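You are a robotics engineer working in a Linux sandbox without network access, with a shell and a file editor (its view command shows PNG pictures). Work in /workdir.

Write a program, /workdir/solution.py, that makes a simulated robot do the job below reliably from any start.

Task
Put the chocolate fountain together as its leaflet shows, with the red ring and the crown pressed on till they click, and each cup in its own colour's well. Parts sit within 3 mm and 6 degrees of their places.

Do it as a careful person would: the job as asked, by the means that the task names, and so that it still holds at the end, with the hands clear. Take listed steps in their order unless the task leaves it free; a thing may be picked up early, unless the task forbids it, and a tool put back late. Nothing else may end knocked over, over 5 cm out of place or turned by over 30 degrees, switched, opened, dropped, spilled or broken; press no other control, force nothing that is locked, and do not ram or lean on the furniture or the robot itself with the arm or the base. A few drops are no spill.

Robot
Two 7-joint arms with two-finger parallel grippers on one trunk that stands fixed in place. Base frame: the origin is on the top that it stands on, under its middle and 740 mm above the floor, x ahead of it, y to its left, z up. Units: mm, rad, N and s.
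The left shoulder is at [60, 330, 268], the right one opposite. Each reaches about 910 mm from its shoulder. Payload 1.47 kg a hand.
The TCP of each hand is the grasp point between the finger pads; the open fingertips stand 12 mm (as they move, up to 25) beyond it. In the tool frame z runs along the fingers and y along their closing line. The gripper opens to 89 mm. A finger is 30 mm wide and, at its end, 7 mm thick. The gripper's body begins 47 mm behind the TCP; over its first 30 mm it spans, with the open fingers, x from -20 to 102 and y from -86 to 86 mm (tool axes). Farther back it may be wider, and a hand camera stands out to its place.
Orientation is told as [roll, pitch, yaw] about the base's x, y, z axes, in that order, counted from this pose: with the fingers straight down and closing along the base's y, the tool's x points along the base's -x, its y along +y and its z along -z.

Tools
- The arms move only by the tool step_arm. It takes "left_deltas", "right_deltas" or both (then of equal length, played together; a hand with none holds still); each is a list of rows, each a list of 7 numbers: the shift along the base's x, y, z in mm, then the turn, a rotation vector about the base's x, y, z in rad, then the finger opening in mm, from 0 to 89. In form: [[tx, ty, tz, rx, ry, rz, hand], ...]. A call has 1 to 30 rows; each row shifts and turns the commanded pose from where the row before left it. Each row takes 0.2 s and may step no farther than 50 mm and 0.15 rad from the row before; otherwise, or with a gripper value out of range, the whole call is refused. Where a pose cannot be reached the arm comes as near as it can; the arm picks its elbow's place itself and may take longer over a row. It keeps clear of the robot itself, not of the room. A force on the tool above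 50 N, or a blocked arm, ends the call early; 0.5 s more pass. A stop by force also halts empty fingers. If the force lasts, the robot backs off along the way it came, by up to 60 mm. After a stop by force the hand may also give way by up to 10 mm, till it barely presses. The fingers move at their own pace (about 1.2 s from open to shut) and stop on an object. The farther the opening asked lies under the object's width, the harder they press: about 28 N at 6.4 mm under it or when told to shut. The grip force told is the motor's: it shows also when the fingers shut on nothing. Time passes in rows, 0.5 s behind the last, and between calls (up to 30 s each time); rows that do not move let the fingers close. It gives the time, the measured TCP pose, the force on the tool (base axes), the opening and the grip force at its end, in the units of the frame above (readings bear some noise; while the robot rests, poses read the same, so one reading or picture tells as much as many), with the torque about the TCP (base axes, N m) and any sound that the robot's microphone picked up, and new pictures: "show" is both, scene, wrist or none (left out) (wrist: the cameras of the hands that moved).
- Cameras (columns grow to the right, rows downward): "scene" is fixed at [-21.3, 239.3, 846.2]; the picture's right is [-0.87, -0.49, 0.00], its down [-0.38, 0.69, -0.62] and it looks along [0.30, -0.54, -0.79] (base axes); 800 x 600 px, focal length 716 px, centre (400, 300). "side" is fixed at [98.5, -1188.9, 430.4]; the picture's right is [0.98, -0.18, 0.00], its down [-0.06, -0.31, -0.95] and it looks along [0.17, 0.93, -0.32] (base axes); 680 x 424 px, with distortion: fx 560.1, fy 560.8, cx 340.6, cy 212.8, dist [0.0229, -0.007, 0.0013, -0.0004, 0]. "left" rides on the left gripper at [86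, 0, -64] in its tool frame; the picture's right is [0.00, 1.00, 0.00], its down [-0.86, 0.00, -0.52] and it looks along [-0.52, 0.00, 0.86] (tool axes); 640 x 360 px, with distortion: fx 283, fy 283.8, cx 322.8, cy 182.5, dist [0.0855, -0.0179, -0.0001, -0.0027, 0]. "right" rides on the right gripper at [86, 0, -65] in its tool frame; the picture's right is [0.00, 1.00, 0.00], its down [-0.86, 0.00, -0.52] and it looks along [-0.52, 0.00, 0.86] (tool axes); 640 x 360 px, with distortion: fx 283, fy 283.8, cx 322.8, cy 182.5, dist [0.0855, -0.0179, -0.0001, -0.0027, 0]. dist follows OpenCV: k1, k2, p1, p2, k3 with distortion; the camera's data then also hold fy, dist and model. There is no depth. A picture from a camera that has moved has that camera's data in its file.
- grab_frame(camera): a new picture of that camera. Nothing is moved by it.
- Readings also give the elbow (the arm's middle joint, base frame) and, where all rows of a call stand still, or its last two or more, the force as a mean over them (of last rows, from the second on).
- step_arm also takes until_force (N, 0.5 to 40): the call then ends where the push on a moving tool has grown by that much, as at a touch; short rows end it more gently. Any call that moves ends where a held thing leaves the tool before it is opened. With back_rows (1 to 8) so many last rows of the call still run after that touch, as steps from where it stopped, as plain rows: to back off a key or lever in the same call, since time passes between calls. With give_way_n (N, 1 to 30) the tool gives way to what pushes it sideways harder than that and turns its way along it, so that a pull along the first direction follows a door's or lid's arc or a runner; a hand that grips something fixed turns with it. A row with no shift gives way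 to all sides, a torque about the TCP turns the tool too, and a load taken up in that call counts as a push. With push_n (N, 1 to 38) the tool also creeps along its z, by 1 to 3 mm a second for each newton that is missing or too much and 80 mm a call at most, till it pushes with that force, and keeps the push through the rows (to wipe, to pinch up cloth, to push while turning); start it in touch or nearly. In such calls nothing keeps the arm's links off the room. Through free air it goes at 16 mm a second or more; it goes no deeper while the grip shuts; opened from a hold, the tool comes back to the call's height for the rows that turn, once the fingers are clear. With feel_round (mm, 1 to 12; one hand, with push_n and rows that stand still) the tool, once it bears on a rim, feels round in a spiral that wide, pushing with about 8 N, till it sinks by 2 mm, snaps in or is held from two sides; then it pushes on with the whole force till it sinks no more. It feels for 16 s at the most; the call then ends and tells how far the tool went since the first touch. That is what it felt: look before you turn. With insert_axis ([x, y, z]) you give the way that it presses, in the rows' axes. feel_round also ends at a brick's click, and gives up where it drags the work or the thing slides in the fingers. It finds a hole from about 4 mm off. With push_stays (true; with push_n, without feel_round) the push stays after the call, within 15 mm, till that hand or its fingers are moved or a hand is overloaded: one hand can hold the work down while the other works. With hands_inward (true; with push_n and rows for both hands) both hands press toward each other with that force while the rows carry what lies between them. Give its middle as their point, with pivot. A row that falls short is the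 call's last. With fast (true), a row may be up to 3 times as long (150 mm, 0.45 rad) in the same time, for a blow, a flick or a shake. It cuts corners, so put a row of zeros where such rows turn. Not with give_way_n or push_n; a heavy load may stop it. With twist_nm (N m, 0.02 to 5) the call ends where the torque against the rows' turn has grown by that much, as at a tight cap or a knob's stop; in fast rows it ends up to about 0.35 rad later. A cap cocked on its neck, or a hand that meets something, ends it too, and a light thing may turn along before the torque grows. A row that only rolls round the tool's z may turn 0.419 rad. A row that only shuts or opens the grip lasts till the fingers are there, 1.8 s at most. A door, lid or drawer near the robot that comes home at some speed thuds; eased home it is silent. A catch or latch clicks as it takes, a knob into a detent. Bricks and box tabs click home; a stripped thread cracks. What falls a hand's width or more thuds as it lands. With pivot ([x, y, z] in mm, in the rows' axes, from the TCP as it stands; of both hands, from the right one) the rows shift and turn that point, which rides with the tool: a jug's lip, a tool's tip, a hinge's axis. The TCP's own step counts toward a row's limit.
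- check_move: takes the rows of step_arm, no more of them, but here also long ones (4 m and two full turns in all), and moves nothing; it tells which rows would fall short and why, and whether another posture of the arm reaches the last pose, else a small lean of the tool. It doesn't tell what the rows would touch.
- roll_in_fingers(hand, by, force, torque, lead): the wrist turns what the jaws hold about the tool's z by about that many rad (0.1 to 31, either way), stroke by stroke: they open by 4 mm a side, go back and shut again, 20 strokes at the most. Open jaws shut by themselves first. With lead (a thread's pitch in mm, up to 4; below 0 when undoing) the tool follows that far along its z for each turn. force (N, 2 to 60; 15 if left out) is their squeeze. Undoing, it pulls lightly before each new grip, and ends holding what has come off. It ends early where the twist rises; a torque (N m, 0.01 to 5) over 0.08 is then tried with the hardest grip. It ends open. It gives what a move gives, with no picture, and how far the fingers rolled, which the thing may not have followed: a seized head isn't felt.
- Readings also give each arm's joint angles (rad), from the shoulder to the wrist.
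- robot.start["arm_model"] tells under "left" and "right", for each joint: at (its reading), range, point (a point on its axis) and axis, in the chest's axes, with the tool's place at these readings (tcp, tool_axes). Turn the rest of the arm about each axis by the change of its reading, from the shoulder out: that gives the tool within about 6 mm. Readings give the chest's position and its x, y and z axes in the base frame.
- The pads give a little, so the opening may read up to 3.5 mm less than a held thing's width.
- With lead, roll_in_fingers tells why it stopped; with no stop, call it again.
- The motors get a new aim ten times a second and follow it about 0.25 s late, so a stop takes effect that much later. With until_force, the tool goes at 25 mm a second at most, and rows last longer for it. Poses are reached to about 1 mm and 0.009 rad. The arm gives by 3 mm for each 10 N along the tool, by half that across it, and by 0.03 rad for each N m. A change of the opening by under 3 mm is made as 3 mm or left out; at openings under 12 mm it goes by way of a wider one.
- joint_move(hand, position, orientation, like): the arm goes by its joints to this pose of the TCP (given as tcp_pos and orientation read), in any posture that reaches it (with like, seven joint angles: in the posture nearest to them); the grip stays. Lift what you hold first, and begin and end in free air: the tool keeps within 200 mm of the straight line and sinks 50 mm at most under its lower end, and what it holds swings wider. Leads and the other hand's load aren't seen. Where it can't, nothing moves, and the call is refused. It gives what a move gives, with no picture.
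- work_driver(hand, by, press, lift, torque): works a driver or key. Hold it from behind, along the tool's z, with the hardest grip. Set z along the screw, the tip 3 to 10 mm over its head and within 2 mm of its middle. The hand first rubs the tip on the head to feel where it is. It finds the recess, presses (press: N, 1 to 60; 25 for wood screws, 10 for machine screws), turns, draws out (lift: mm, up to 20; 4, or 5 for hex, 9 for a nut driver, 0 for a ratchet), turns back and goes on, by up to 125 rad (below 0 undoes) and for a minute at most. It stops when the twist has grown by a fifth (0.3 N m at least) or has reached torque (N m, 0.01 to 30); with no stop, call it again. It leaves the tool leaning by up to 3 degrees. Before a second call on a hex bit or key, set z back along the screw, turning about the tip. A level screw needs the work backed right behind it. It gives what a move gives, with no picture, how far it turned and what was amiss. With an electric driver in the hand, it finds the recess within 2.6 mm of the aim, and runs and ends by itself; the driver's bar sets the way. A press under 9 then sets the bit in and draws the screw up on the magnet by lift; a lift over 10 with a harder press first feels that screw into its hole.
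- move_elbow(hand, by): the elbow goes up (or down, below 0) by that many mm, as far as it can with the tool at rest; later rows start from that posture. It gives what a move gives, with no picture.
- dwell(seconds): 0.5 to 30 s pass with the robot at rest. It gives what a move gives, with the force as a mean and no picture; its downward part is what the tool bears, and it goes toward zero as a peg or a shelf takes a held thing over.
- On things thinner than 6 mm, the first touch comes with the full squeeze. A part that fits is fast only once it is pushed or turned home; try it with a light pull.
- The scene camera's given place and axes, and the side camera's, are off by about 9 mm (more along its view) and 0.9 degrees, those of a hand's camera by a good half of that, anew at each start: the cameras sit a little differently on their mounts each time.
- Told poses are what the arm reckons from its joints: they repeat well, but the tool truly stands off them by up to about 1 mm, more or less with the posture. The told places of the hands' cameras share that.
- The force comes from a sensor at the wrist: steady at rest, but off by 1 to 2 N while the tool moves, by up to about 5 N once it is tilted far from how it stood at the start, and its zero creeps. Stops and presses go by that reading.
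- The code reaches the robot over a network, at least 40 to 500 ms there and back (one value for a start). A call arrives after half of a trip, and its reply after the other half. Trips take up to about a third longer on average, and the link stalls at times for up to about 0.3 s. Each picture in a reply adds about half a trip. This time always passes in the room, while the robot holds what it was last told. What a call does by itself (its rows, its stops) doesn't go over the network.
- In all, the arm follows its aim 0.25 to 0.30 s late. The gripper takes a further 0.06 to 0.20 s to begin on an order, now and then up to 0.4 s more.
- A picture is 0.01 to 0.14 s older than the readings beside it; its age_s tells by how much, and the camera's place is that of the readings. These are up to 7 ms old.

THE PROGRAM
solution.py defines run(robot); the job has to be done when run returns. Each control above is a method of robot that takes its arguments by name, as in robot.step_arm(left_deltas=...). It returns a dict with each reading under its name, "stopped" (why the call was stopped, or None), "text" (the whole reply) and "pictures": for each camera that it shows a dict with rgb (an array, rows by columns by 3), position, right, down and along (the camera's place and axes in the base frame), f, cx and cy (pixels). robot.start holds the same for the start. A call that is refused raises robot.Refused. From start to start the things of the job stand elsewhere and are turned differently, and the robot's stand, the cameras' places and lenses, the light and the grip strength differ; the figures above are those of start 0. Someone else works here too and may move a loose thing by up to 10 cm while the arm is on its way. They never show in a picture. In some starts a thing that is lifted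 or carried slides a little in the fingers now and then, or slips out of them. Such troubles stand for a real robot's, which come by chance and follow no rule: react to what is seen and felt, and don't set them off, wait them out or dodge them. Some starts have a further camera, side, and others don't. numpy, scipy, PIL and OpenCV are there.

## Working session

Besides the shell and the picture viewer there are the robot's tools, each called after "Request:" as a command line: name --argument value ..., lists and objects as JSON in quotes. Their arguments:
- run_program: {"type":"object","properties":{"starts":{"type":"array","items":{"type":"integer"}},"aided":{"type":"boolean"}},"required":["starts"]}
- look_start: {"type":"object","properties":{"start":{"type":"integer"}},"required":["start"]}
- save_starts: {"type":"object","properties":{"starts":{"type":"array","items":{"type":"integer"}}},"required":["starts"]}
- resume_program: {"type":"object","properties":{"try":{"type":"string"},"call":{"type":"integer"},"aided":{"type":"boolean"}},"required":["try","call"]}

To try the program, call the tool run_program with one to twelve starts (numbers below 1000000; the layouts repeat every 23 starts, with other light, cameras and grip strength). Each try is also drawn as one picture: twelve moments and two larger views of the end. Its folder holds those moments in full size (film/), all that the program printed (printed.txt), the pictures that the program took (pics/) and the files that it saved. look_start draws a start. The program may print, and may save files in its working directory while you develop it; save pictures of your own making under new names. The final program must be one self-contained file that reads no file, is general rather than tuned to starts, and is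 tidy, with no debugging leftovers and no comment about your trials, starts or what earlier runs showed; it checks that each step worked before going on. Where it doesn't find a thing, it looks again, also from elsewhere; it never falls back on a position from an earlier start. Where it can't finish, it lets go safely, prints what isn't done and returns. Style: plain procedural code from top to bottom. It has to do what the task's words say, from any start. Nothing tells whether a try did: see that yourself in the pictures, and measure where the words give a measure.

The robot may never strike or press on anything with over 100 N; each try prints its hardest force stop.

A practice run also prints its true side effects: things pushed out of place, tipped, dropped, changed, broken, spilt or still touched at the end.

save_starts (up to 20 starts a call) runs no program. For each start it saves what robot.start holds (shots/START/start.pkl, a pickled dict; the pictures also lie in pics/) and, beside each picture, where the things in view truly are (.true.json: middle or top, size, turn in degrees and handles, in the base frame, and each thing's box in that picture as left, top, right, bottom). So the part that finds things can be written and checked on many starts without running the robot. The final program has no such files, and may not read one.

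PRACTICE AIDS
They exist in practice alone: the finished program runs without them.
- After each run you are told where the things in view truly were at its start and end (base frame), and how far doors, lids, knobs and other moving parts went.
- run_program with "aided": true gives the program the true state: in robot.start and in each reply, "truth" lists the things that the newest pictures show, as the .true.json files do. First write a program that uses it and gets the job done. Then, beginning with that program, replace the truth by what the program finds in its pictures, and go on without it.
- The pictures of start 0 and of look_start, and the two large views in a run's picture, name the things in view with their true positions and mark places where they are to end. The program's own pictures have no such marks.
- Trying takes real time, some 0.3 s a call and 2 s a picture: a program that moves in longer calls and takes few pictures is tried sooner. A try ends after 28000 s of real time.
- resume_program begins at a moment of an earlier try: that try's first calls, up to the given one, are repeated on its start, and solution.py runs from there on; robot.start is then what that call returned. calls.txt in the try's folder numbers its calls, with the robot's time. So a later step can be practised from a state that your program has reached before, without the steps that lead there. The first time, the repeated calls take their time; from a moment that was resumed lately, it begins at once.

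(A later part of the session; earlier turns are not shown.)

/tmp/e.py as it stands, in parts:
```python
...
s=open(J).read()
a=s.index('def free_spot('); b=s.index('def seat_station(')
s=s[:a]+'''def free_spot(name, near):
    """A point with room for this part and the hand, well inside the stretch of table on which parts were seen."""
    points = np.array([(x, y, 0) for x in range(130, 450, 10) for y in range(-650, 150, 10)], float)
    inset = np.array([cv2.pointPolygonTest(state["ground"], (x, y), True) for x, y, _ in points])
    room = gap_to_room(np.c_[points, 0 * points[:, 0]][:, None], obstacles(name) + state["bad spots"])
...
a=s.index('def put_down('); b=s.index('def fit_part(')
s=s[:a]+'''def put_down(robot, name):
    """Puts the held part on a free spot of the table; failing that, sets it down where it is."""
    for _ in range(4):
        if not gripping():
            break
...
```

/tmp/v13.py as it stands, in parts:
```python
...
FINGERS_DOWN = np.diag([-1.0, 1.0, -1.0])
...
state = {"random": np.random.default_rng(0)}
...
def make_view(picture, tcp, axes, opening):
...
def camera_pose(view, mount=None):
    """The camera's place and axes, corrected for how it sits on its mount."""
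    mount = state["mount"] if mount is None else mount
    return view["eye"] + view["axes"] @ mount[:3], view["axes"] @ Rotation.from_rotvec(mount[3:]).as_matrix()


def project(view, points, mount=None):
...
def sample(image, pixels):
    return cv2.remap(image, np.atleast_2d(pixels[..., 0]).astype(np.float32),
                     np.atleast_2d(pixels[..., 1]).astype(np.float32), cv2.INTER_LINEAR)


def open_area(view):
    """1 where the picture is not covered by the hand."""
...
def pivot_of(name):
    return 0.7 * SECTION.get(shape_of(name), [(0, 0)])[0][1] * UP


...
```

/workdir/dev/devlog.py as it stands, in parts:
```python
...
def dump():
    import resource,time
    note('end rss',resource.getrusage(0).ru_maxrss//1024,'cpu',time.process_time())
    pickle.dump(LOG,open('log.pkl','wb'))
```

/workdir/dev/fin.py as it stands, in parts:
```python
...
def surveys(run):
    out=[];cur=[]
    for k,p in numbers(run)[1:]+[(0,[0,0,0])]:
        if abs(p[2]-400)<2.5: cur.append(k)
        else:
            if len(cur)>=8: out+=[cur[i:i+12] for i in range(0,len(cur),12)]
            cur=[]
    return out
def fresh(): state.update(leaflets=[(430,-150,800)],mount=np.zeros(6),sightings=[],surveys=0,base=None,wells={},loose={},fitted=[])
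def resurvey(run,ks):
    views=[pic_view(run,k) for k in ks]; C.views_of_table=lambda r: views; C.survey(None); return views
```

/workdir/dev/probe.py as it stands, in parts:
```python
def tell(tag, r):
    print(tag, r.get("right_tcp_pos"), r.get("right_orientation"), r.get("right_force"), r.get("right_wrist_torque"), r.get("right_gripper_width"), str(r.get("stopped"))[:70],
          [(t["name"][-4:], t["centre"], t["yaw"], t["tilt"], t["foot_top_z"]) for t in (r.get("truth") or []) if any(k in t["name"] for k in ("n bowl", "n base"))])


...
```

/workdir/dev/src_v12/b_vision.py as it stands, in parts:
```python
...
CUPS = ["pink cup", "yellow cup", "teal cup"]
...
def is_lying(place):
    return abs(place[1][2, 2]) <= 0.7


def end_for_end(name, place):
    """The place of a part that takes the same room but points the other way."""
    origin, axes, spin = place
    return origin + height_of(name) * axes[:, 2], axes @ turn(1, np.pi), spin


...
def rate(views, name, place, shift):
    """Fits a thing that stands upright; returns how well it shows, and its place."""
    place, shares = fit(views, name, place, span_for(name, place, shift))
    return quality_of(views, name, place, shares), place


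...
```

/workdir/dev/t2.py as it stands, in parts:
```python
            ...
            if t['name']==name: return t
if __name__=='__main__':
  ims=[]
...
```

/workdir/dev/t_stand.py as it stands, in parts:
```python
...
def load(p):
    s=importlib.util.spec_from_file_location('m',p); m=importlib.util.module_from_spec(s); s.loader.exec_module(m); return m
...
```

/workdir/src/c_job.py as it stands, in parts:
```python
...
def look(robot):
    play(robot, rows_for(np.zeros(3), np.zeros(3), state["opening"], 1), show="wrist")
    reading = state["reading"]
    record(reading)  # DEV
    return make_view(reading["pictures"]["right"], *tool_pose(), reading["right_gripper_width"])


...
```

```bash
cd /workdir && sed -n 60,524p src/b_vision.py
```

```text
def inside(shape, points, spin):
    radius, height = np.hypot(points[..., 0], points[..., 1]), points[..., 2]
    drawn = cv2.fillPoly(np.zeros((600, 300), np.uint8), [np.int32(4 * np.array(SECTION[shape]) + [0, 8])], 1)
    solid = drawn[np.int32(4 * height + 8).clip(0, 599), np.int32(4 * radius).clip(0, 299)] > 0
    if shape == "auger":
        wound = height - FLIGHT_PITCH * (np.arctan2(points[..., 1], points[..., 0]) - spin) / (2 * np.pi)
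        solid |= (radius < FLIGHT_RADIUS) & (height < FLIGHT_ENDS[1]) & (wound % FLIGHT_PITCH < FLIGHT_THICKNESS)
    return solid


def outline(name, spin, eye):
    """The edges of an upright thing that are seen from the eye: points, tangents, and their shift with its spin."""
    edges = []
    for shape, at in pieces_of(name, spin):
        section = np.array(SECTION[shape], float)
        towards = eye - at
        for (r, z), (r2, z2) in zip(section, np.roll(section, -1, 0)):
            angle = np.linspace(0, 2 * np.pi, int(9 * np.sqrt(r)), endpoint=False)
            edges.append((at + r * heading(angle) + z * UP, heading(angle + np.pi / 2), np.cross(UP, at)))
            if z - z2 < 8:
                continue
            grazing = (r + (r2 - r) * (towards[2] - z) / (z2 - z)) / (np.hypot(*towards[:2]) + 1e-6)
            for side in (1, -1) if abs(grazing) < 1 else ():
                out = heading(np.arctan2(towards[1], towards[0]) + side * np.arccos(grazing))
                line = np.linspace(r * out + z * UP, r2 * out + z2 * UP, int((z - z2) / 4) + 2)
                edges.append((at + line[1:-1], line[1] - line[0], np.cross(UP, at)))
    if name == "auger":
        height, climb = np.arange(*FLIGHT_ENDS, 0.6), FLIGHT_PITCH / (2 * np.pi)
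        angle = spin + height / climb
        for lift in (0, FLIGHT_THICKNESS):
            edges.append((FLIGHT_RADIUS * heading(angle) + (height[:, None] + lift) * UP,
                          heading(angle + np.pi / 2) + climb / FLIGHT_RADIUS * UP, -climb * UP))
    points, tangents, drift = (np.vstack([edge[k] + 0 * edge[0] for edge in edges]) for k in range(3))
    rays = (eye - points) / np.linalg.norm(eye - points, axis=1, keepdims=True)
    seen = np.ones(len(points), bool)
    for shape, at in pieces_of(name, spin):
        along = points[:, None] - at + rays[:, None] * np.arange(1.5, 120, 1.5)[:, None]
        seen &= ~inside(shape, along * [1.02, 1.02, 1], spin).any(1)
    return points[seen], tangents[seen], drift[seen]


def leaflet_outline(spin):
    corners = np.array([(0, -1, 0), (0, 1, 0), (1, 1, 1), (1, -1, 1)]) * LEAFLET @ turn(2, spin).T
    points = np.vstack([np.linspace(a, b, 42)[1:-1] for a, b in zip(corners, np.roll(corners, -1, 0))])
    return points, np.repeat(np.roll(corners, -1, 0) - corners, 40, 0) / 300, np.cross(UP, points)


# ---------------------------------------------------------------- pictures

def edge_field(colours):
    """Edge strength and direction at each pixel, as a vector at twice the angle of the gradient."""
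    gx, gy = cv2.Sobel(colours, -1, 1, 0) / 8, cv2.Sobel(colours, -1, 0, 1) / 8
    xx, yy, xy = (product @ np.ones(3, np.float32) for product in (gx * gx, gy * gy, gx * gy))
    return np.dstack([xx - yy, 2 * xy]) / (xx + yy + 0.02 ** 2)[..., None] ** 0.75


def make_view(picture, tcp, axes, opening):
    colours = cv2.GaussianBlur(np.log(picture["rgb"].astype(np.float32) + 12), (0, 0), 0.7)
    hand = carried(np.vstack([finger_balls(opening) + [0, 0, 0, 1], palm_balls(opening)[[0, 1, 8, 9]]]), tcp, axes)
    return dict(lens=[picture["f"], picture.get("fy", picture["f"]), picture["cx"], picture["cy"]],
                dist=np.array(picture.get("dist", np.zeros(5)), float), eye=np.array(picture["position"], float),
                axes=np.array([picture[k] for k in ("right", "down", "along")], float).T,
                colours=colours, edges=edge_field(colours), hand=hand)


def camera_pose(view, mount=None):
    """The camera's place and axes, corrected for how it sits on its mount."""
    mount = state["mount"] if mount is None else mount
    return view["eye"] + view["axes"] @ mount[:3], view["axes"] @ Rotation.from_rotvec(mount[3:]).as_matrix()


def project(view, points, mount=None):
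    eye, axes = camera_pose(view, mount)
    local = (points - eye) @ axes
    x, y = np.moveaxis((local[..., :2] / np.maximum(local[..., 2:], 1)).clip(-1.4, 1.4), -1, 0)
    (k1, k2, p1, p2, k3), (fx, fy, cx, cy), r = view["dist"], view["lens"], x * x + y * y
    return np.stack([cx + fx * (x * k + 2 * p1 * x * y + p2 * (r + 2 * x * x)),
                     cy + fy * (y * k + p1 * (r + 2 * y * y) + 2 * p2 * x * y)], -1)


def sample(image, pixels):
    return cv2.remap(image, np.atleast_2d(pixels[..., 0]).astype(np.float32),
                     np.atleast_2d(pixels[..., 1]).astype(np.float32), cv2.INTER_LINEAR)


def open_area(view):
    """1 where the picture is not covered by the hand."""
    eye, axes = camera_pose(view)
    area = np.zeros(view["edges"].shape[:2], np.float32)
    area[2:-2, 2:-2] = 1
    depth = (view["hand"][:, :3] - eye) @ axes[:, 2]
    pixels = project(view, view["hand"][:, :3])
    radii = view["lens"][0] * view["hand"][:, 3] / np.maximum(depth, 30)
    for group in (np.r_[:17], np.r_[17:34], np.r_[12:17, 34, 35], np.r_[29:34, 36, 37]):
        rims = pixels[group, None] + radii[group, None, None] * heading(np.arange(12) * np.pi / 6)[:, :2]
        cv2.fillConvexPoly(area, cv2.convexHull(np.int32(rims.reshape(-1, 2))), 0)
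    if "load" in view:
        cv2.fillConvexPoly(area, cv2.convexHull(np.int32(project(view, view["load"]))), 0)
    return area


def pivot_of(name):
    return 0.7 * SECTION.get(shape_of(name), [(0, 0)])[0][1] * UP


def posed(name, place, change):
    """A place (origin, axes, spin) shifted along and tilted about its own axes, and spun."""
    origin, axes, spin = place
    tilted = axes @ turn(0, change[3]) @ turn(1, change[4])
    return origin + axes @ change[:3] + (axes - tilted) @ pivot_of(name), tilted, spin + change[5]


def expected_edges(view, name, place):
    """Where a thing's edges should show, their directions, and how they move with its place."""
    origin, axes, spin = place
    eye = (camera_pose(view)[0] - origin) @ axes
    points, tangents, drift = leaflet_outline(spin) if name == "leaflet" else outline(name, spin, eye)
    pixels = project(view, origin + points @ axes.T)
    shifts = [tangents, *np.eye(3), *np.cross(np.eye(3)[:2, None], points - pivot_of(name)), drift]
    moves = np.array([project(view, origin + (points + 1e-3 * s) @ axes.T) - pixels for s in shifts]) / 1e-3
    angle = 2 * np.arctan2(moves[0, :, 1], moves[0, :, 0])
    seen = sample(open_area(view), pixels)[0] > 0.9
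    return pixels[seen], -heading(angle[seen])[:, :2].astype(np.float32), moves[1:, seen], len(pixels)


def edge_support(view, expected, changes):
    """For each change of place and each edge point, how strongly the picture shows that edge."""
    pixels, directions, moves, _ = expected
    field = sample(view["edges"], np.float32(pixels) + np.tensordot(np.float32(changes), np.float32(moves), 1))
    return field[..., 0] * directions[:, 0] + field[..., 1] * directions[:, 1]


def share_seen(view, expected, change):
    """The share of a thing's edges that show; it counts for less if most are out of sight, unless behind a load."""
    count = len(expected[0]) if "load" in view else max(len(expected[0]), 0.6 * expected[3])
    return np.tanh(edge_support(view, expected, change) / 0.2).sum() / count if len(expected[0]) > 25 else 0


def fit(views, name, place, span):
    """Fits a thing's edges to the pictures, within the span of shifts, tilts and spin.

    Returns its place and, for each picture, the share of its edges that show there."""
    random, span = state["random"], np.array(span, float)
    for scale, count in ((1, 40 * np.prod(1 + span[:3]) * np.prod(1 + 10 * span[3:]) / 5), (0.1, 100)):
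        terms = [(view, expected_edges(view, name, place)) for view in views]
        usable = [(view, expected) for view, expected in terms if len(expected[0]) > 25]
        if not usable:
            return place, np.zeros(len(views))
        changes = random.uniform(-scale, scale, (int(np.clip(count, 100, 12000)), 6)) * span
        for spread in scale * 0.1 * 0.5 ** np.arange(6):
            support = np.hstack([sum(edge_support(*term, some).sum(1) for term in usable)
                                 for some in np.array_split(changes, len(changes) // 1000 + 1)])
            support /= sum(len(expected[0]) for _, expected in usable)
            best = changes[np.argsort(0.03 * ((changes / (span + 1e-9))[:, :5] ** 2).sum(1) - support)[:10]]
            changes = np.vstack([best, np.repeat(best, 15, 0) + random.normal(0, spread, (150, 6)) * span])
        place = posed(name, place, best[0])
    return place, np.array([share_seen(view, expected, best[:1]) for view, expected in terms])


def fit_sparingly(view, name, place, spans):
    """Fits within ever wider spans; a wider one counts only if the thing shows clearly better for it."""
    best, best_share = place, -1
    for span in spans:
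        found, (share,) = fit([view], name, place, span)
        if share > best_share + 0.1:
            best, best_share = found, share
    return best, best_share


# ---------------------------------------------------------------- finding things

TABLE = (-60, 660, -760, 260)
CELL = 1.5
HUES = {"ring": 2, "pink cup": -17, "yellow cup": 47, "teal cup": 177, "base": 20, "tower": 20}
TELLING_EDGES = {"base": (0, 2), "bowl": (0, 1), "ring": (0, 1), "large tier": (0, 1, 3), "medium tier": (0, 1, 3),
                 "small tier": (0, 1, 3), "crown": (0, 1, 5), "cup": (0, 1), "tower": (0, 1), "auger": ()}


def upright(point, spin=0.0):
    return np.array(point, float), np.eye(3), spin


def is_upright(place):
    return place[1][2, 2] > 0.7


def is_lying(place):
    return abs(place[1][2, 2]) <= 0.7


def end_for_end(name, place):
    """The place of a part that takes the same room but points the other way."""
    origin, axes, spin = place
    return origin + height_of(name) * axes[:, 2], axes @ turn(1, np.pi), spin


def table_colour(views):
    """The usual brightness and tint of the table in front of the two arms; other colours are judged against it."""
    points = np.stack(np.meshgrid(np.arange(100, 430, 8), np.arange(-380, 200, 8), 0), -1).reshape(-1, 3)
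    colours = np.vstack([sample(view["colours"], project(view, points))[0][
        sample(open_area(view), project(view, points))[0] > 0.9] for view in views])
    light = colours.mean(1, keepdims=True)
    return np.float32(np.median(light) + np.median(colours - light, 0))


def likeness(colours, name):
    """How nearly each colour has the hue of this thing, up to 1; the auger is only lighter than the table."""
    red, green, blue = np.moveaxis(colours - state["table colour"], -1, 0)
    if name == "auger":
        return np.clip(red / 0.4, -0.25, 1)
    a, b = red - (green + blue) / 2, 0.866 * (green - blue)
    off = (np.degrees(np.arctan2(b, a)) - HUES[name] + 180) % 360 - 180
    return np.clip(np.hypot(a, b) / 0.1 - 1, 0, 1) * np.clip(2 - np.abs(off) / (20 if "teal" in name else 7), 0, 1)


def plan_pixels(view, height):
    """For each cell of the table, the pixel that shows it at this height."""
    xs, ys = np.arange(*TABLE[:2], 8 * CELL), np.arange(*TABLE[2:], 8 * CELL)
    coarse = project(view, np.stack(np.meshgrid(xs + 3.5 * CELL, ys + 3.5 * CELL, height), -1)[:, :, 0])
    return cv2.resize(np.float32(coarse), None, fx=8, fy=8)


def ring_kernel(radius, width=1.0):
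    """A thin ring of cells that sums to 1, and twice the angle of each cell."""
    x, y = CELL * np.mgrid[-int(radius / CELL + 3):int(radius / CELL + 3) + 1,
                           -int(radius / CELL + 3):int(radius / CELL + 3) + 1][::-1]
    ring = np.exp(-0.5 * ((np.hypot(x, y) - radius) / width) ** 2)
    return np.float32(ring / ring.sum()), np.float32(2 * np.arctan2(y, x))


def evidence(view, name):
    """For each cell of the table, how much the picture looks as if the thing stood there."""
    section, area, terms = SECTION[shape_of(name)], open_area(view), []
    for radius, height in (section[k] for k in TELLING_EDGES[shape_of(name)]):
        pixels = plan_pixels(view, height)
        field = edge_field(sample(view["colours"], pixels))
        field *= (sample(area, pixels) / (cv2.magnitude(field[..., 0], field[..., 1]) + 0.15))[..., None]
        ring, angle = ring_kernel(radius)
        terms.append(cv2.filter2D(field[..., 0], -1, ring * np.cos(angle))
                     + cv2.filter2D(field[..., 1], -1, ring * np.sin(angle)))
    if name == "auger":
        light, contrasts = likeness(view["colours"], name), []
        for height in (25, 45, 65, 85):
            pixels = plan_pixels(view, height)
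            plan = sample(light, pixels)
            contrast = cv2.filter2D(plan, -1, ring_kernel(5, 3)[0]) - cv2.filter2D(plan, -1, ring_kernel(21, 2)[0])
            contrasts.append(np.tanh(2 * contrast) * sample(area, pixels))
        return (np.mean(contrasts, 0) + np.min(contrasts, 0)) / 2
    score = np.mean(terms, 0)
    if name in HUES:
        hue = likeness(view["colours"], name) * area
        rings = {"base": [(40, 50)], "tower": [(15, 20), (15, 60), (15, 100)]}.get(name, [np.mean(section[:2], 0)])
        score = 0.5 * score + 0.4 * np.min([cv2.filter2D(sample(hue, plan_pixels(view, height)), -1,
                                                         ring_kernel(radius)[0]) for radius, height in rings], 0)
    return score


def peaks(score, count, taken):
    """The points of the table with the highest scores, outside the cylinders that are taken."""
    for x, y, radius, _ in taken:
        cv2.circle(score, (int((x - TABLE[0]) / CELL), int((y - TABLE[2]) / CELL)), int((radius + 8) / CELL), -1, -1)
    spots = []
    for _ in range(count):
        column, row = cv2.minMaxLoc(score)[3]
        spots.append(np.array([TABLE[0] + CELL * column, TABLE[2] + CELL * row, 0]))
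        cv2.circle(score, (column, row), 25, -1, -1)
    return spots


def standing_spots(views, name, slack, count, taken=()):
    """The likeliest points for a thing to stand; the pictures may disagree by the slack."""
    near = cv2.getStructuringElement(cv2.MORPH_ELLIPSE, (2 * int(slack / CELL) + 1,) * 2)
    maps = np.sort([cv2.dilate(evidence(view, name), near) for view in views], 0)
    return peaks(cv2.GaussianBlur(maps[-2:].mean(0), (0, 0), 1 + slack / 4), count, taken)


def lying_places(views, name, taken):
    """For each way that a toppled part may point, the likeliest place for it to lie."""
    radius, half = LYING_RADIUS[shape_of(name)], height_of(name) / 2
    tint, cover = 0, 0.5
    for view in views:
        pixels, area = plan_pixels(view, radius), open_area(view)
        tint = tint + sample(likeness(view["colours"], name) * area, pixels)
        cover = cover + sample(area, pixels)
    xs, ys = np.meshgrid(TABLE[0] + CELL * np.arange(tint.shape[1]), TABLE[2] + CELL * np.arange(tint.shape[0]))
    tint = tint * (gap_to_room(np.dstack([xs, ys, 0 * xs, 0 * xs])[:, :, None], taken) > 0)
    cells, places = CELL * np.stack(np.meshgrid(np.arange(-64, 65), np.arange(-64, 65)), -1), []
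    for angle in np.radians(np.arange(0, 360, 15)):
        along, across = np.moveaxis(cells @ turn(2, angle)[:2, :2], -1, 0)
        body = (np.abs(along) < half) & (np.abs(across) < radius - 6)
        margin = np.abs(np.maximum(np.abs(along) - half, np.abs(across) - radius) - 10) < 4
        inner, left, right = (cv2.filter2D(tint / cover, -1, np.float32(part / part.sum()))
                              for part in (body, margin & (across > 0), margin & (across < 0)))
        foot = peaks(inner - np.maximum(left, right), 1, taken)[0] - half * heading(angle) + radius * UP
        places.append((foot, turn(2, angle) @ turn(1, np.pi / 2), 0.0))
    return places


def span_for(name, place, shift):
    """How far a thing that rests on the table may be from this place; the stepped tower can lie aslant."""
    spin = {"auger": np.pi, "base": 0.07, "leaflet": 0.04}.get(name, 0)
    if is_lying(place):
        return [3 * (name == "tower"), shift, shift, 0.02 * shift, 0.1 * (name == "tower"), spin]
    return [shift, shift, 0, 0, 0, spin]


def hue_share(view, name, place):
    """How much of a thing's upper rim shows its own colour, or no strong colour if it is of steel."""
    if name in ("base", "tower", "auger"):
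        return 1
    radius, height = np.mean(SECTION[shape_of(name)][:2], 0)
    pixels = project(view, place[0] + (radius * heading(np.arange(0, 6.2, 0.2)) + height * UP) @ place[1].T)
    seen = sample(open_area(view), pixels)[0] > 0.9
    colours = sample(view["colours"], pixels)[0]
    right = likeness(colours, name) if name in HUES else np.ptp(colours - state["table colour"], axis=1) < 0.25
    return right[seen].sum() / max(seen.sum(), 5)


def quality_of(views, name, place, shares):
    """How well a thing shows, by its edges and its colour, in the two best pictures."""
    scores = sorted(share * min(0.4 + hue_share(view, name, place), 1) for view, share in zip(views, shares))
    return np.mean(scores[-2:]) if scores else 0


def rate(views, name, place, shift):
    """Fits a thing that stands upright; returns how well it shows, and its place."""
    place, shares = fit(views, name, place, span_for(name, place, shift))
    return quality_of(views, name, place, shares), place


def least_quality(name, place):
    """How well a part has to show to count as found; the auger and a toppled tower show fewer edges."""
    if name in CUPS:
        return 0.68 if is_lying(place) else 0.58
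    return 0.45 if name == "auger" or is_lying(place) else 0.58


def shows_top(view, name, place):
    """Whether a thing is seen from above; a view from the side doesn't tell how far off it is."""
    ray = (camera_pose(view)[0] - place[0]) @ place[1] - pivot_of(name)
    return ray[2] > 0.45 * np.linalg.norm(ray)


def note_sightings(views, name, place, shift):
    """Notes the ray along which each picture shows a thing that stands still, to calibrate the camera by."""
    height = 45 if name == "base" else SECTION[shape_of(name)][0][1]
    for view in views:
        found, share = fit([view], name, place, span_for(name, place, shift))
        if share[0] > 0.6 and name != "auger" and is_upright(place) and shows_top(view, name, place):
            eye, axes = camera_pose(view)
            point, key = found[0] + height * UP, f"{name} {state['surveys']}"
            state["sightings"].append((key, view["eye"], view["axes"], (point - eye) @ axes, point))


def calibrate():
    """Finds how the camera must sit on its mount for all sightings of each thing to agree."""
    if not state["sightings"]:
        return
    keys, eyes, axes, rays, points = (np.array(column) for column in zip(*state["sightings"]))
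    _, leading, mark = np.unique(keys, return_index=True, return_inverse=True)
    spread = np.hypot(0.4, 0.0015 * np.linalg.norm(rays, axis=1, keepdims=True))

    def errors(x):
        eye = eyes + axes @ x[:3]
        ray = np.einsum("nij,nj->ni", axes, Rotation.from_rotvec(x[3:6] / 500).apply(rays))
        hit = eye[:, :2] + ray[:, :2] * ((points[:, 2] - eye[:, 2]) / ray[:, 2])[:, None]
        return np.r_[((hit - (points[leading, :2] + x[6:].reshape(-1, 2))[mark]) / spread).ravel(), x[:6] / 10]

    x = np.r_[state["mount"] * [1, 1, 1, 500, 500, 500], np.zeros(2 * len(leading))]
    for loss in ("soft_l1", "cauchy"):
        x = least_squares(errors, x, loss=loss, f_scale=2, ftol=1e-5).x
    state["mount"] = x[:6] / [1, 1, 1, 500, 500, 500]
    state["residual"] = np.sqrt(np.median(errors(x) ** 2))  # DEV


def find_base(views):
    spot = standing_spots(views, "base", 9, 1)[0]
    around = np.arange(0, 2 * np.pi, 0.03)
    tint = 0
    for view in views:
        pixels = project(view, spot + WELL_RADIUS * heading(around[:, None] + WELL_ANGLES)[:, :, None] + 19 * UP
                         + 22 * heading(np.arange(0, 6.2, 0.4))).reshape(len(around), -1, 2)
        colours = sample(view["colours"], pixels)
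        tint = tint + sum(likeness(colours, cup) for cup in CUPS).mean(1)
    return upright(spot, around[np.argmax(gaussian_filter1d(tint, 6, mode="wrap"))])


def match_wells(views, base):
    """Which way each cup's well lies from the base's middle well, by the wells' colours."""
    rims = (base[0] + WELL_RADIUS * heading(base[2] + WELL_ANGLES)[:, None] + 19 * UP
            + 22.3 * heading(np.arange(0, 6.2, 0.2)))
    tints = sum(np.array([likeness(sample(view["colours"], project(view, rims)), cup).mean(1) for cup in CUPS])
                for view in views)
    return dict(zip(CUPS, WELL_ANGLES[linear_sum_assignment(-tints)[1]]))


def find_leaflet(views):
    places = [upright((x, y, 0)) for x in range(420, 600, 45) for y in range(-550, -100, 45)]
    fits = [fit(views, "leaflet", place, span_for("leaflet", place, 25)) for place in places]
    return max(fits, key=lambda found: np.sum(found[1] ** 2))


def cylinders_of(name, place):
    """Upright cylinders (x, y, radius, top) that hold a thing."""
    if is_lying(place):
        radius = LYING_RADIUS[shape_of(name)]
        axis = place[0] + np.linspace(8, height_of(name) - 8, 6)[:, None] * place[1][:, 2]
        return [(x, y, radius, z + radius) for x, y, z in axis]
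    if not is_upright(place):
        return [(*place[0][:2], max(SECTION[shape_of(name)])[0], place[0][2])]
    found = []
    for shape, at in pieces_of(name, place[2]):
        section = np.array(SECTION[shape], float)
        x, y, z = place[0] + at
        found += [(x, y, *size) for size in BULK.get(shape, [section.max(0)]) + np.array([0, z])]
    return found


def find_lying(views, name, taken):
    """Rates a toppled part at its likeliest place; its ends tell which way it points and how far along it lies."""
    _, (foot, axes, _) = max((rate(views, name, place, 8) for place in lying_places(views, name, taken)), key=first)
    half, reverse = height_of(name) / 2, turn(2, np.pi) @ axes
    middles = foot + (half + np.arange(-40, 41, 10))[:, None] * axes[:, 2]
    return max((rate(views, name, (middle - half * way[:, 2], way, 0.0), 6)
                for middle in middles for way in (axes, reverse)), key=first)


def pointed_rightly(views, name, place):
    """A cup's place, end for end if need be: its open end is the one that is darker in its middle than at its rim."""
    if name not in CUPS:
        return place
    rings = np.array([4, 8, 12, 18.4])[:, None, None] * heading(np.arange(0, 6.2, 0.26)) + height_of(name) * UP
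    votes = 0
    for way, (origin, axes, _) in ((1, place), (-1, end_for_end(name, place))):
        for view in views:
            pixels = project(view, origin + rings @ axes.T)
            if shows_top(view, name, (origin, axes, 0)) and sample(open_area(view), pixels).min() > 0.9:
                light = sample(view["colours"], pixels).mean(-1)
                votes += way * np.clip(light[3].mean() - light[:3].mean() - 0.25, -0.3, 0.3)
    return place if votes >= 0 else end_for_end(name, place)


def best_readings(rated, only_clear):
    """Gives each part its best place, and each spot of the table to the part that shows best there."""
    found = {}
    for quality, place, name in sorted(rated, key=first, reverse=True):
        vacant = all(np.linalg.norm(place[0] - other[0]) > 35 for other in found.values())
        margin = only_clear * (0.28 if name in CUPS else 0.12)
        if quality > least_quality(name, place) + margin and name not in found and vacant:
            found[name] = place
    return found


def find_parts(views, names, taken):
    """Where the named parts are on the table; one that doesn't clearly stand is looked for lying as well."""
    rated = [(*rate(views, name, upright(spot), 6), name)
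             for name in names for spot in standing_spots(views, name, 3, 6, taken)]
    clear = best_readings(rated, True)
    taken = taken + [cylinder for name, place in clear.items() for cylinder in cylinders_of(name, place)]
    for name in names:
        if name not in clear and shape_of(name) in LYING_RADIUS:
            rated.append((*find_lying(views, name, taken), name))
    state['rated'] = rated  # DEV
    return {name: pointed_rightly(views, name, place) for name, place in best_readings(rated, False).items()}
```

```bash
cd /workdir && ls dev/*.py; ls -d runs/*start2[0-9][0-9][0-9]; cat dev/t_hue.py | head -30; sed -n 1,40p dev/sheet.py
```

```text
dev/armmodel.py
dev/aug.py
dev/aug2.py
dev/body.py
dev/build.py
dev/common.py
dev/cover.py
dev/cupfit.py
dev/cupfit2.py
dev/cupgap.py
dev/devlog.py
dev/e1.py
dev/e2.py
dev/e3.py
dev/e4.py
dev/e5.py
dev/ed.py
dev/ends.py
dev/explib.py
dev/feas.py
dev/fin.py
dev/final_v10.py
dev/final_v11.py
dev/final_v12.py
dev/final_v4.py
dev/final_v7.py
dev/final_v8.py
dev/final_v9.py
dev/fitself.py
dev/fount2.py
dev/held.py
dev/held2.py
dev/kin.py
dev/lint.py
dev/meas.py
dev/meas2.py
dev/meas3.py
dev/mech1.py
dev/mech2.py
dev/mech3.py
dev/n.py
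dev/old_survey_solution.py
dev/ov.py
dev/plan.py
dev/probe.py
dev/rect.py
dev/sheet.py
dev/t1.py
dev/t10.py
dev/t11.py
dev/t12.py
dev/t13.py
dev/t14.py
dev/t15.py
dev/t2.py
dev/t3.py
dev/t4.py
dev/t5.py
dev/t6.py
dev/t7.py
dev/t8.py
dev/t9.py
dev/t_dead.py
dev/t_gap.py
dev/t_gap2.py
dev/t_gap3.py
dev/t_gap4.py
dev/t_gap5.py
dev/t_hue.py
dev/t_ly.py
dev/t_ly2.py
dev/t_ly3.py
dev/t_stand.py
dev/t_tab.py
dev/track.py
dev/vis.py
dev/x.py
runs/025_start2000
runs/025_start2002
runs/025_start2004
runs/025_start2011
runs/029_start2002
runs/029_start2004
runs/029_start2010
runs/033_start2002
runs/049_start2002
runs/049_start2004
runs/049_start2010
from fin import *
import sys,pickle
res={}
for run in sys.argv[2:]:
    fresh(); S=surveys(run)
    views=resurvey(run,S[0]); out=[]
    for name in ('pink cup','ring','yellow cup','teal cup','tower'):
        if name not in state['loose']: out.append(name+' missing'); continue
        place=state['loose'][name]; H=[]
        for v in views:
            p,sh=fit([v],name,place,span_for(name,place,5))
            if sh[0]<0.6: continue
            radius, height = np.mean(SECTION[shape_of(name)][:2], 0)
            pixels = project(v, p[0] + (radius * heading(np.arange(0, 6.2, 0.2)) + height * UP) @ p[1].T)
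            red, green, blue = np.moveaxis(sample(v["colours"], pixels)[0] - state["table colour"], -1, 0)
            a, b = red - (green + blue) / 2, 0.866 * (green - blue)
            H.append(np.c_[np.degrees(np.arctan2(b,a)),np.hypot(a,b)])
        H=np.vstack(H); res[run,name]=H
        q=max(q for q,p,n in state['rated'] if n==name and is_upright(p))
        out.append(f"{name[:2]} q{q:.2f} {np.median(H[:,0]%360 if 'teal' in name else H[:,0]):.0f} c{np.median(H[:,1]):.2f}")
    print(run[-4:],' | '.join(out),'| au',round(max(q for q,p,n in state['rated'] if n=='auger'),2),'min',round(min(max(q for q,p,n in state['rated'] if n==m) for m in C.STACK if m!='auger'),2),len(state['loose']),flush=True)
pickle.dump(res,open(sys.argv[1],'wb'))
import sys,glob,json,cv2,numpy as np
# run, first index, last index, [step], [cols]
d='/workdir/runs/'+sys.argv[1]
P=sorted(glob.glob(d+'/pics/*_right.png'),key=lambda p:int(p.split('/')[-1].split('_')[0]))
def num(p): return int(p.split('/')[-1].split('_')[0])
if len(sys.argv)==2:
    print(' '.join(f"{num(p)}:{','.join(str(int(v)) for v in json.load(open(p[:-4]+'.json'))['position'])}" for p in P)); sys.exit()
want=[int(x) for a in sys.argv[2:] for x in (range(int(a.split('-')[0]),int(a.split('-')[1])+1) if '-' in a else [a])]
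T=[]
for p in P:
    if num(p) in want:
        t=cv2.resize(cv2.imread(p),(400,225),interpolation=cv2.INTER_AREA); t=np.uint8(255*(t/255)**0.75); cv2.putText(t,str(num(p)),(5,22),0,0.7,(255,255,255),2); T.append(t)
T+=[0*T[0]]*(-len(T)%4)
cv2.imwrite('/tmp/sheet.png',np.vstack([np.hstack(T[i:i+4]) for i in range(0,len(T),4)]))
```

```bash
cd /workdir && cat dev/fin.py; cat dev/t_ly3.py; for r in runs/*start2[0-9][0-9][0-9]; do ls $r/log.pkl; done; grep -l LYING runs/*/notes.txt | tr '\n' ' '
```

```text
# views from the saved pictures of any run (also final builds)
from vis import *
import json, c_job as C
C.note=lambda *a: None; C.mount=lambda: None
CAM=np.array([[0,1,0],[-0.857,0,-0.515],[-0.515,0,0.857]]).T
def pic_view(run,k,opening=0):
    p=f'/workdir/runs/{run}/pics/{k:03d}_right'; d=json.load(open(p+'.json')); d['rgb']=cv2.imread(p+'.png')[...,::-1].copy()
    A=np.array([d[x] for x in('right','down','along')]).T@CAM.T
    v=make_view(d,np.array(d['position'])-A@[86,0,-65],A,opening); v['rgb']=d['rgb']; v['k']=k; return v
def numbers(run):
    return sorted((int(os.path.basename(p).split('_')[0]),json.load(open(p))['position']) for p in glob.glob(f'/workdir/runs/{run}/pics/*_right.json'))
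def surveys(run):
    out=[];cur=[]
    for k,p in numbers(run)[1:]+[(0,[0,0,0])]:
        if abs(p[2]-400)<2.5: cur.append(k)
        else:
            if len(cur)>=8: out+=[cur[i:i+12] for i in range(0,len(cur),12)]
            cur=[]
    return out
def fresh(): state.update(leaflets=[(430,-150,800)],mount=np.zeros(6),sightings=[],surveys=0,base=None,wells={},loose={},fitted=[])
def resurvey(run,ks):
    views=[pic_view(run,k) for k in ks]; C.views_of_table=lambda r: views; C.survey(None); return views
from fin import *
import sys
for run in sys.argv[1:]:
    fresh(); S=surveys(run)
    views=resurvey(run,S[0]); out=[]
    for cup in CUPS:
        up=max(q for q,p,n in state['rated'] if n==cup and is_upright(p))
        taken=cylinders_of("base",state['base'])+[c for n,p in state['loose'].items() if n!=cup for c in cylinders_of(n,p)]
        q,p=find_lying(views,cup,taken)
        q2,p2=find_lying(views,cup,taken+cylinders_of(cup,state['loose'][cup]))
        out.append(f'{cup[:2]} up {up:.2f} lying {q:.2f} gone {q2:.2f}')
    print(run,' | '.join(out),flush=True)
runs/025_start2000/log.pkl
runs/025_start2002/log.pkl
runs/025_start2004/log.pkl
runs/025_start2011/log.pkl
runs/029_start2002/log.pkl
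runs/029_start2004/log.pkl
runs/029_start2010/log.pkl
runs/033_start2002/log.pkl
runs/049_start2002/log.pkl
runs/049_start2004/log.pkl
runs/049_start2010/log.pkl
runs/025_start1000/notes.txt runs/025_start2000/notes.txt runs/025_start2002/notes.txt runs/025_start2004/notes.txt runs/025_start2011/notes.txt runs/029_start2002/notes.txt runs/029_start2004/notes.txt runs/029_start2010/notes.txt runs/033_start2002/notes.txt runs/033_start3004/notes.txt runs/033_start3007/notes.txt runs/049_start2002/notes.txt runs/049_start2004/notes.txt runs/049_start2010/notes.txt 
```

```bash
cd /workdir/dev && cat > t_dir.py <<'EOF'
from fin import *
import sys,pickle
import b_vision as B
out=[]
for run in sys.argv[2:]:
    fresh(); S=surveys(run)
    for n,ks in enumerate(S):
        keep=B.pointed_rightly; B.pointed_rightly=lambda v,n,p:p
        views=resurvey(run,ks); B.pointed_rightly=keep
        for cup in CUPS:
            p=state['loose'].get(cup)
            if p is not None and is_lying(p):
                out.append((run,ks,cup,p,state['mount'].copy(),state['table colour']))
                r=keep(views,cup,p)
                print(run,n,cup,p[0].round(),p[1][:,2].round(1),'flip' if r is not p else 'keep',round(rate(views,cup,p,3)[0],2),round(rate(views,cup,end_for_end(cup,p),3)[0],2),flush=True)
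pickle.dump(out,open(sys.argv[1],'wb'))
EOF
(timeout 560 python3 t_dir.py /tmp/dirA.pkl 049_start2004 049_start2002 049_start2010 > /tmp/dirA.txt 2>&1 &
timeout 560 python3 t_dir.py /tmp/dirB.pkl 029_start2002 029_start2004 029_start2010 033_start2002 025_start2000 025_start2011 > /tmp/dirB.txt 2>&1; wait); cat /tmp/dirA.txt /tmp/dirB.txt
```

```text
049_start2004 1 pink cup [ 257. -563.   20.] [0.2 1.  0. ] keep 0.86 0.85
049_start2004 1 yellow cup [ 306. -470.   20.] [0.8 0.7 0. ] keep 0.93 0.89
049_start2004 1 teal cup [ 449. -101.   20.] [-0.4  0.9  0. ] keep 0.99 0.98
049_start2004 2 pink cup [ 253. -501.   20.] [ 0.3 -0.9  0. ] keep 0.94 0.92
049_start2004 3 pink cup [ 259. -489.   20.] [ 0.3 -0.9  0. ] keep 0.84 0.83
049_start2004 5 pink cup [ 271. -520.   20.] [-0.3 -0.9  0. ] keep 0.84 0.83
049_start2004 6 pink cup [ 273. -521.   20.] [-0.3  0.9  0. ] keep 0.84 0.82
049_start2002 1 pink cup [ 345. -284.   20.] [0.1 1.  0. ] keep 0.89 0.86
049_start2002 1 yellow cup [315. 134.  20.] [-0.6 -0.8  0. ] keep 0.91 0.89
049_start2002 1 teal cup [ 367. -201.   20.] [0.5 0.9 0. ] keep 0.92 0.88
049_start2002 2 yellow cup [315. 134.  20.] [-0.6 -0.8  0. ] keep 0.88 0.86
049_start2002 3 yellow cup [243.  54.  20.] [0.8 0.6 0. ] keep 0.92 0.89
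029_start2002 1 teal cup [ 342. -239.   20.] [0.6 0.8 0. ] keep 0.82 0.8
029_start2002 6 pink cup [316.  -8.  20.] [-0.2 -1.   0. ] flip 0.66 0.66
```

```bash
cd /workdir/dev; pgrep -af t_dir; cat /tmp/dirA.txt /tmp/dirB.txt | wc -l; ls -la /tmp/dir*.pkl
```

```text
14ls: cannot access '/tmp/dir*.pkl': No such file or directory
```

```bash
cd /workdir/dev && cat > t_dir.py <<'EOF'
from fin import *
import sys,pickle
from scipy.spatial.transform import Rotation
def view_of(p):
    d=dict(p); d['rgb']=cv2.imdecode(p['png'],1); s=p['state']
    A=Rotation.from_euler('xyz',s['right_orientation']).as_matrix()@FINGERS_DOWN
    v=make_view(d,np.array(s['right_tcp_pos']),A,s['right_gripper_width']); v['rgb']=d['rgb']; return v
def cases():
    for f in sorted(glob.glob('/workdir/runs/*start[12][0-9][0-9][0-9]/log.pkl')):
        if 'LYING' not in open(f.replace('log.pkl','notes.txt')).read(): continue
        L=pickle.load(open(f,'rb')); i=0
        while i<len(L):
            if L[i]['tag']!='views_of_table': i+=1; continue
            j=i
            while j<len(L) and L[j]['tag']=='views_of_table' and j-i<12: j+=1
            if j<len(L):
                mem=L[j]['mem']
                for cup in CUPS:
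                    p=mem['loose'].get(cup)
                    if p is not None and is_lying(p): yield f.split('/')[-2],i,cup,p,mem,L[i:j]
            i=j
if __name__=='__main__':
    rows=[]
    for n,(run,i,cup,p,mem,L) in enumerate(cases()):
        state.update(mem); views=[view_of(x) for x in L]; tiles=[]
        for way,pl in ((1,p),(-1,end_for_end(cup,p))):
            c=[]
            for v in views:
                ray=(camera_pose(v)[0]-pl[0])@pl[1]-pivot_of(cup); px=project(v,pl[0]+17*pl[1][:,2])
                if 30<px[0]<610 and 30<px[1]<330 and sample(open_area(v),px[None])[0,0]>0.9: c.append((ray[2]/np.linalg.norm(ray),px,v))
            c.sort(key=lambda a:-a[0])
            for k in range(2):
                if k<len(c):
                    t=cv2.resize(cv2.getRectSubPix(c[k][2]['rgb'],(48,48),tuple(map(float,c[k][1]))),(96,96),interpolation=cv2.INTER_CUBIC)[...,::-1].copy()
                    cv2.putText(t,'%s%.2f'%('+-'[way<0],c[k][0]),(0,12),0,0.42,(255,255,255),1)
                else: t=np.zeros((96,96,3),np.uint8)
                tiles.append(t)
        t=np.hstack(tiles+[np.zeros((96,10,3),np.uint8)]); cv2.putText(t,str(n),(0,92),0,0.5,(0,255,255),2); rows.append(t); print(n,run,i,cup)
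    rows+=[0*rows[0]]*(-len(rows)%4)
    cv2.imwrite('/tmp/dir.png',np.vstack([np.hstack(rows[i:i+4]) for i in range(0,len(rows),4)]))
EOF
time timeout 500 python3 t_dir.py | tr '\n' ';'
```

```text
0 025_start2000 47 yellow cup;1 025_start2000 87 yellow cup;2 025_start2000 133 teal cup;3 025_start2002 30 teal cup;4 025_start2002 47 teal cup;5 025_start2002 59 pink cup;6 025_start2002 59 teal cup;7 025_start2002 74 pink cup;8 025_start2002 74 yellow cup;9 025_start2002 91 pink cup;10 025_start2002 91 teal cup;11 025_start2002 108 pink cup;12 025_start2002 108 teal cup;13 025_start2002 125 pink cup;14 025_start2002 125 teal cup;15 025_start2002 142 pink cup;16 025_start2002 142 teal cup;17 025_start2002 159 pink cup;18 025_start2002 174 pink cup;19 025_start2002 174 teal cup;20 025_start2002 189 teal cup;21 025_start2002 204 pink cup;22 025_start2002 204 yellow cup;23 025_start2002 204 teal cup;24 025_start2002 220 pink cup;25 025_start2002 220 teal cup;26 025_start2002 235 pink cup;27 025_start2002 235 teal cup;28 025_start2002 250 pink cup;29 025_start2002 250 teal cup;30 025_start2002 265 pink cup;31 025_start2002 265 teal cup;32 025_start2002 280 pink cup;33 025_start2002 280 yellow cup;34 025_start2002 296 pink cup;35 025_start2002 296 teal cup;36 025_start2002 311 teal cup;37 025_start2002 326 pink cup;38 025_start2002 326 teal cup;39 025_start2002 344 pink cup;40 025_start2004 59 pink cup;41 025_start2004 79 yellow cup;42 025_start2011 30 teal cup;43 025_start2011 72 yellow cup;44 029_start2002 0 pink cup;45 029_start2004 30 teal cup;46 029_start2004 64 pink cup;47 029_start2010 30 yellow cup;48 029_start2010 30 teal cup;49 033_start2002 30 teal cup;50 033_start2002 64 pink cup;51 033_start2002 80 pink cup;52 033_start2002 95 pink cup;53 033_start2002 111 pink cup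;54 033_start2002 127 pink cup;55 033_start2002 142 pink cup;56 033_start2002 158 pink cup;57 033_start2002 178 pink cup;58 033_start2002 178 yellow cup;59 033_start2002 198 pink cup;60 049_start2002 30 yellow cup;61 049_start2002 30 teal cup;62 049_start2002 54 yellow cup;63 049_start2002 75 yellow cup;64 049_start2004 30 yellow cup;65 049_start2004 30 teal cup;66 049_start2004 74 pink cup;67 049_start2004 114 pink cup;68 049_start2004 134 pink cup;69 049_start2010 30 yellow cup;70 049_start2010 30 teal cup;
real	0m7.604s
user	0m7.140s
sys	0m0.519s
```

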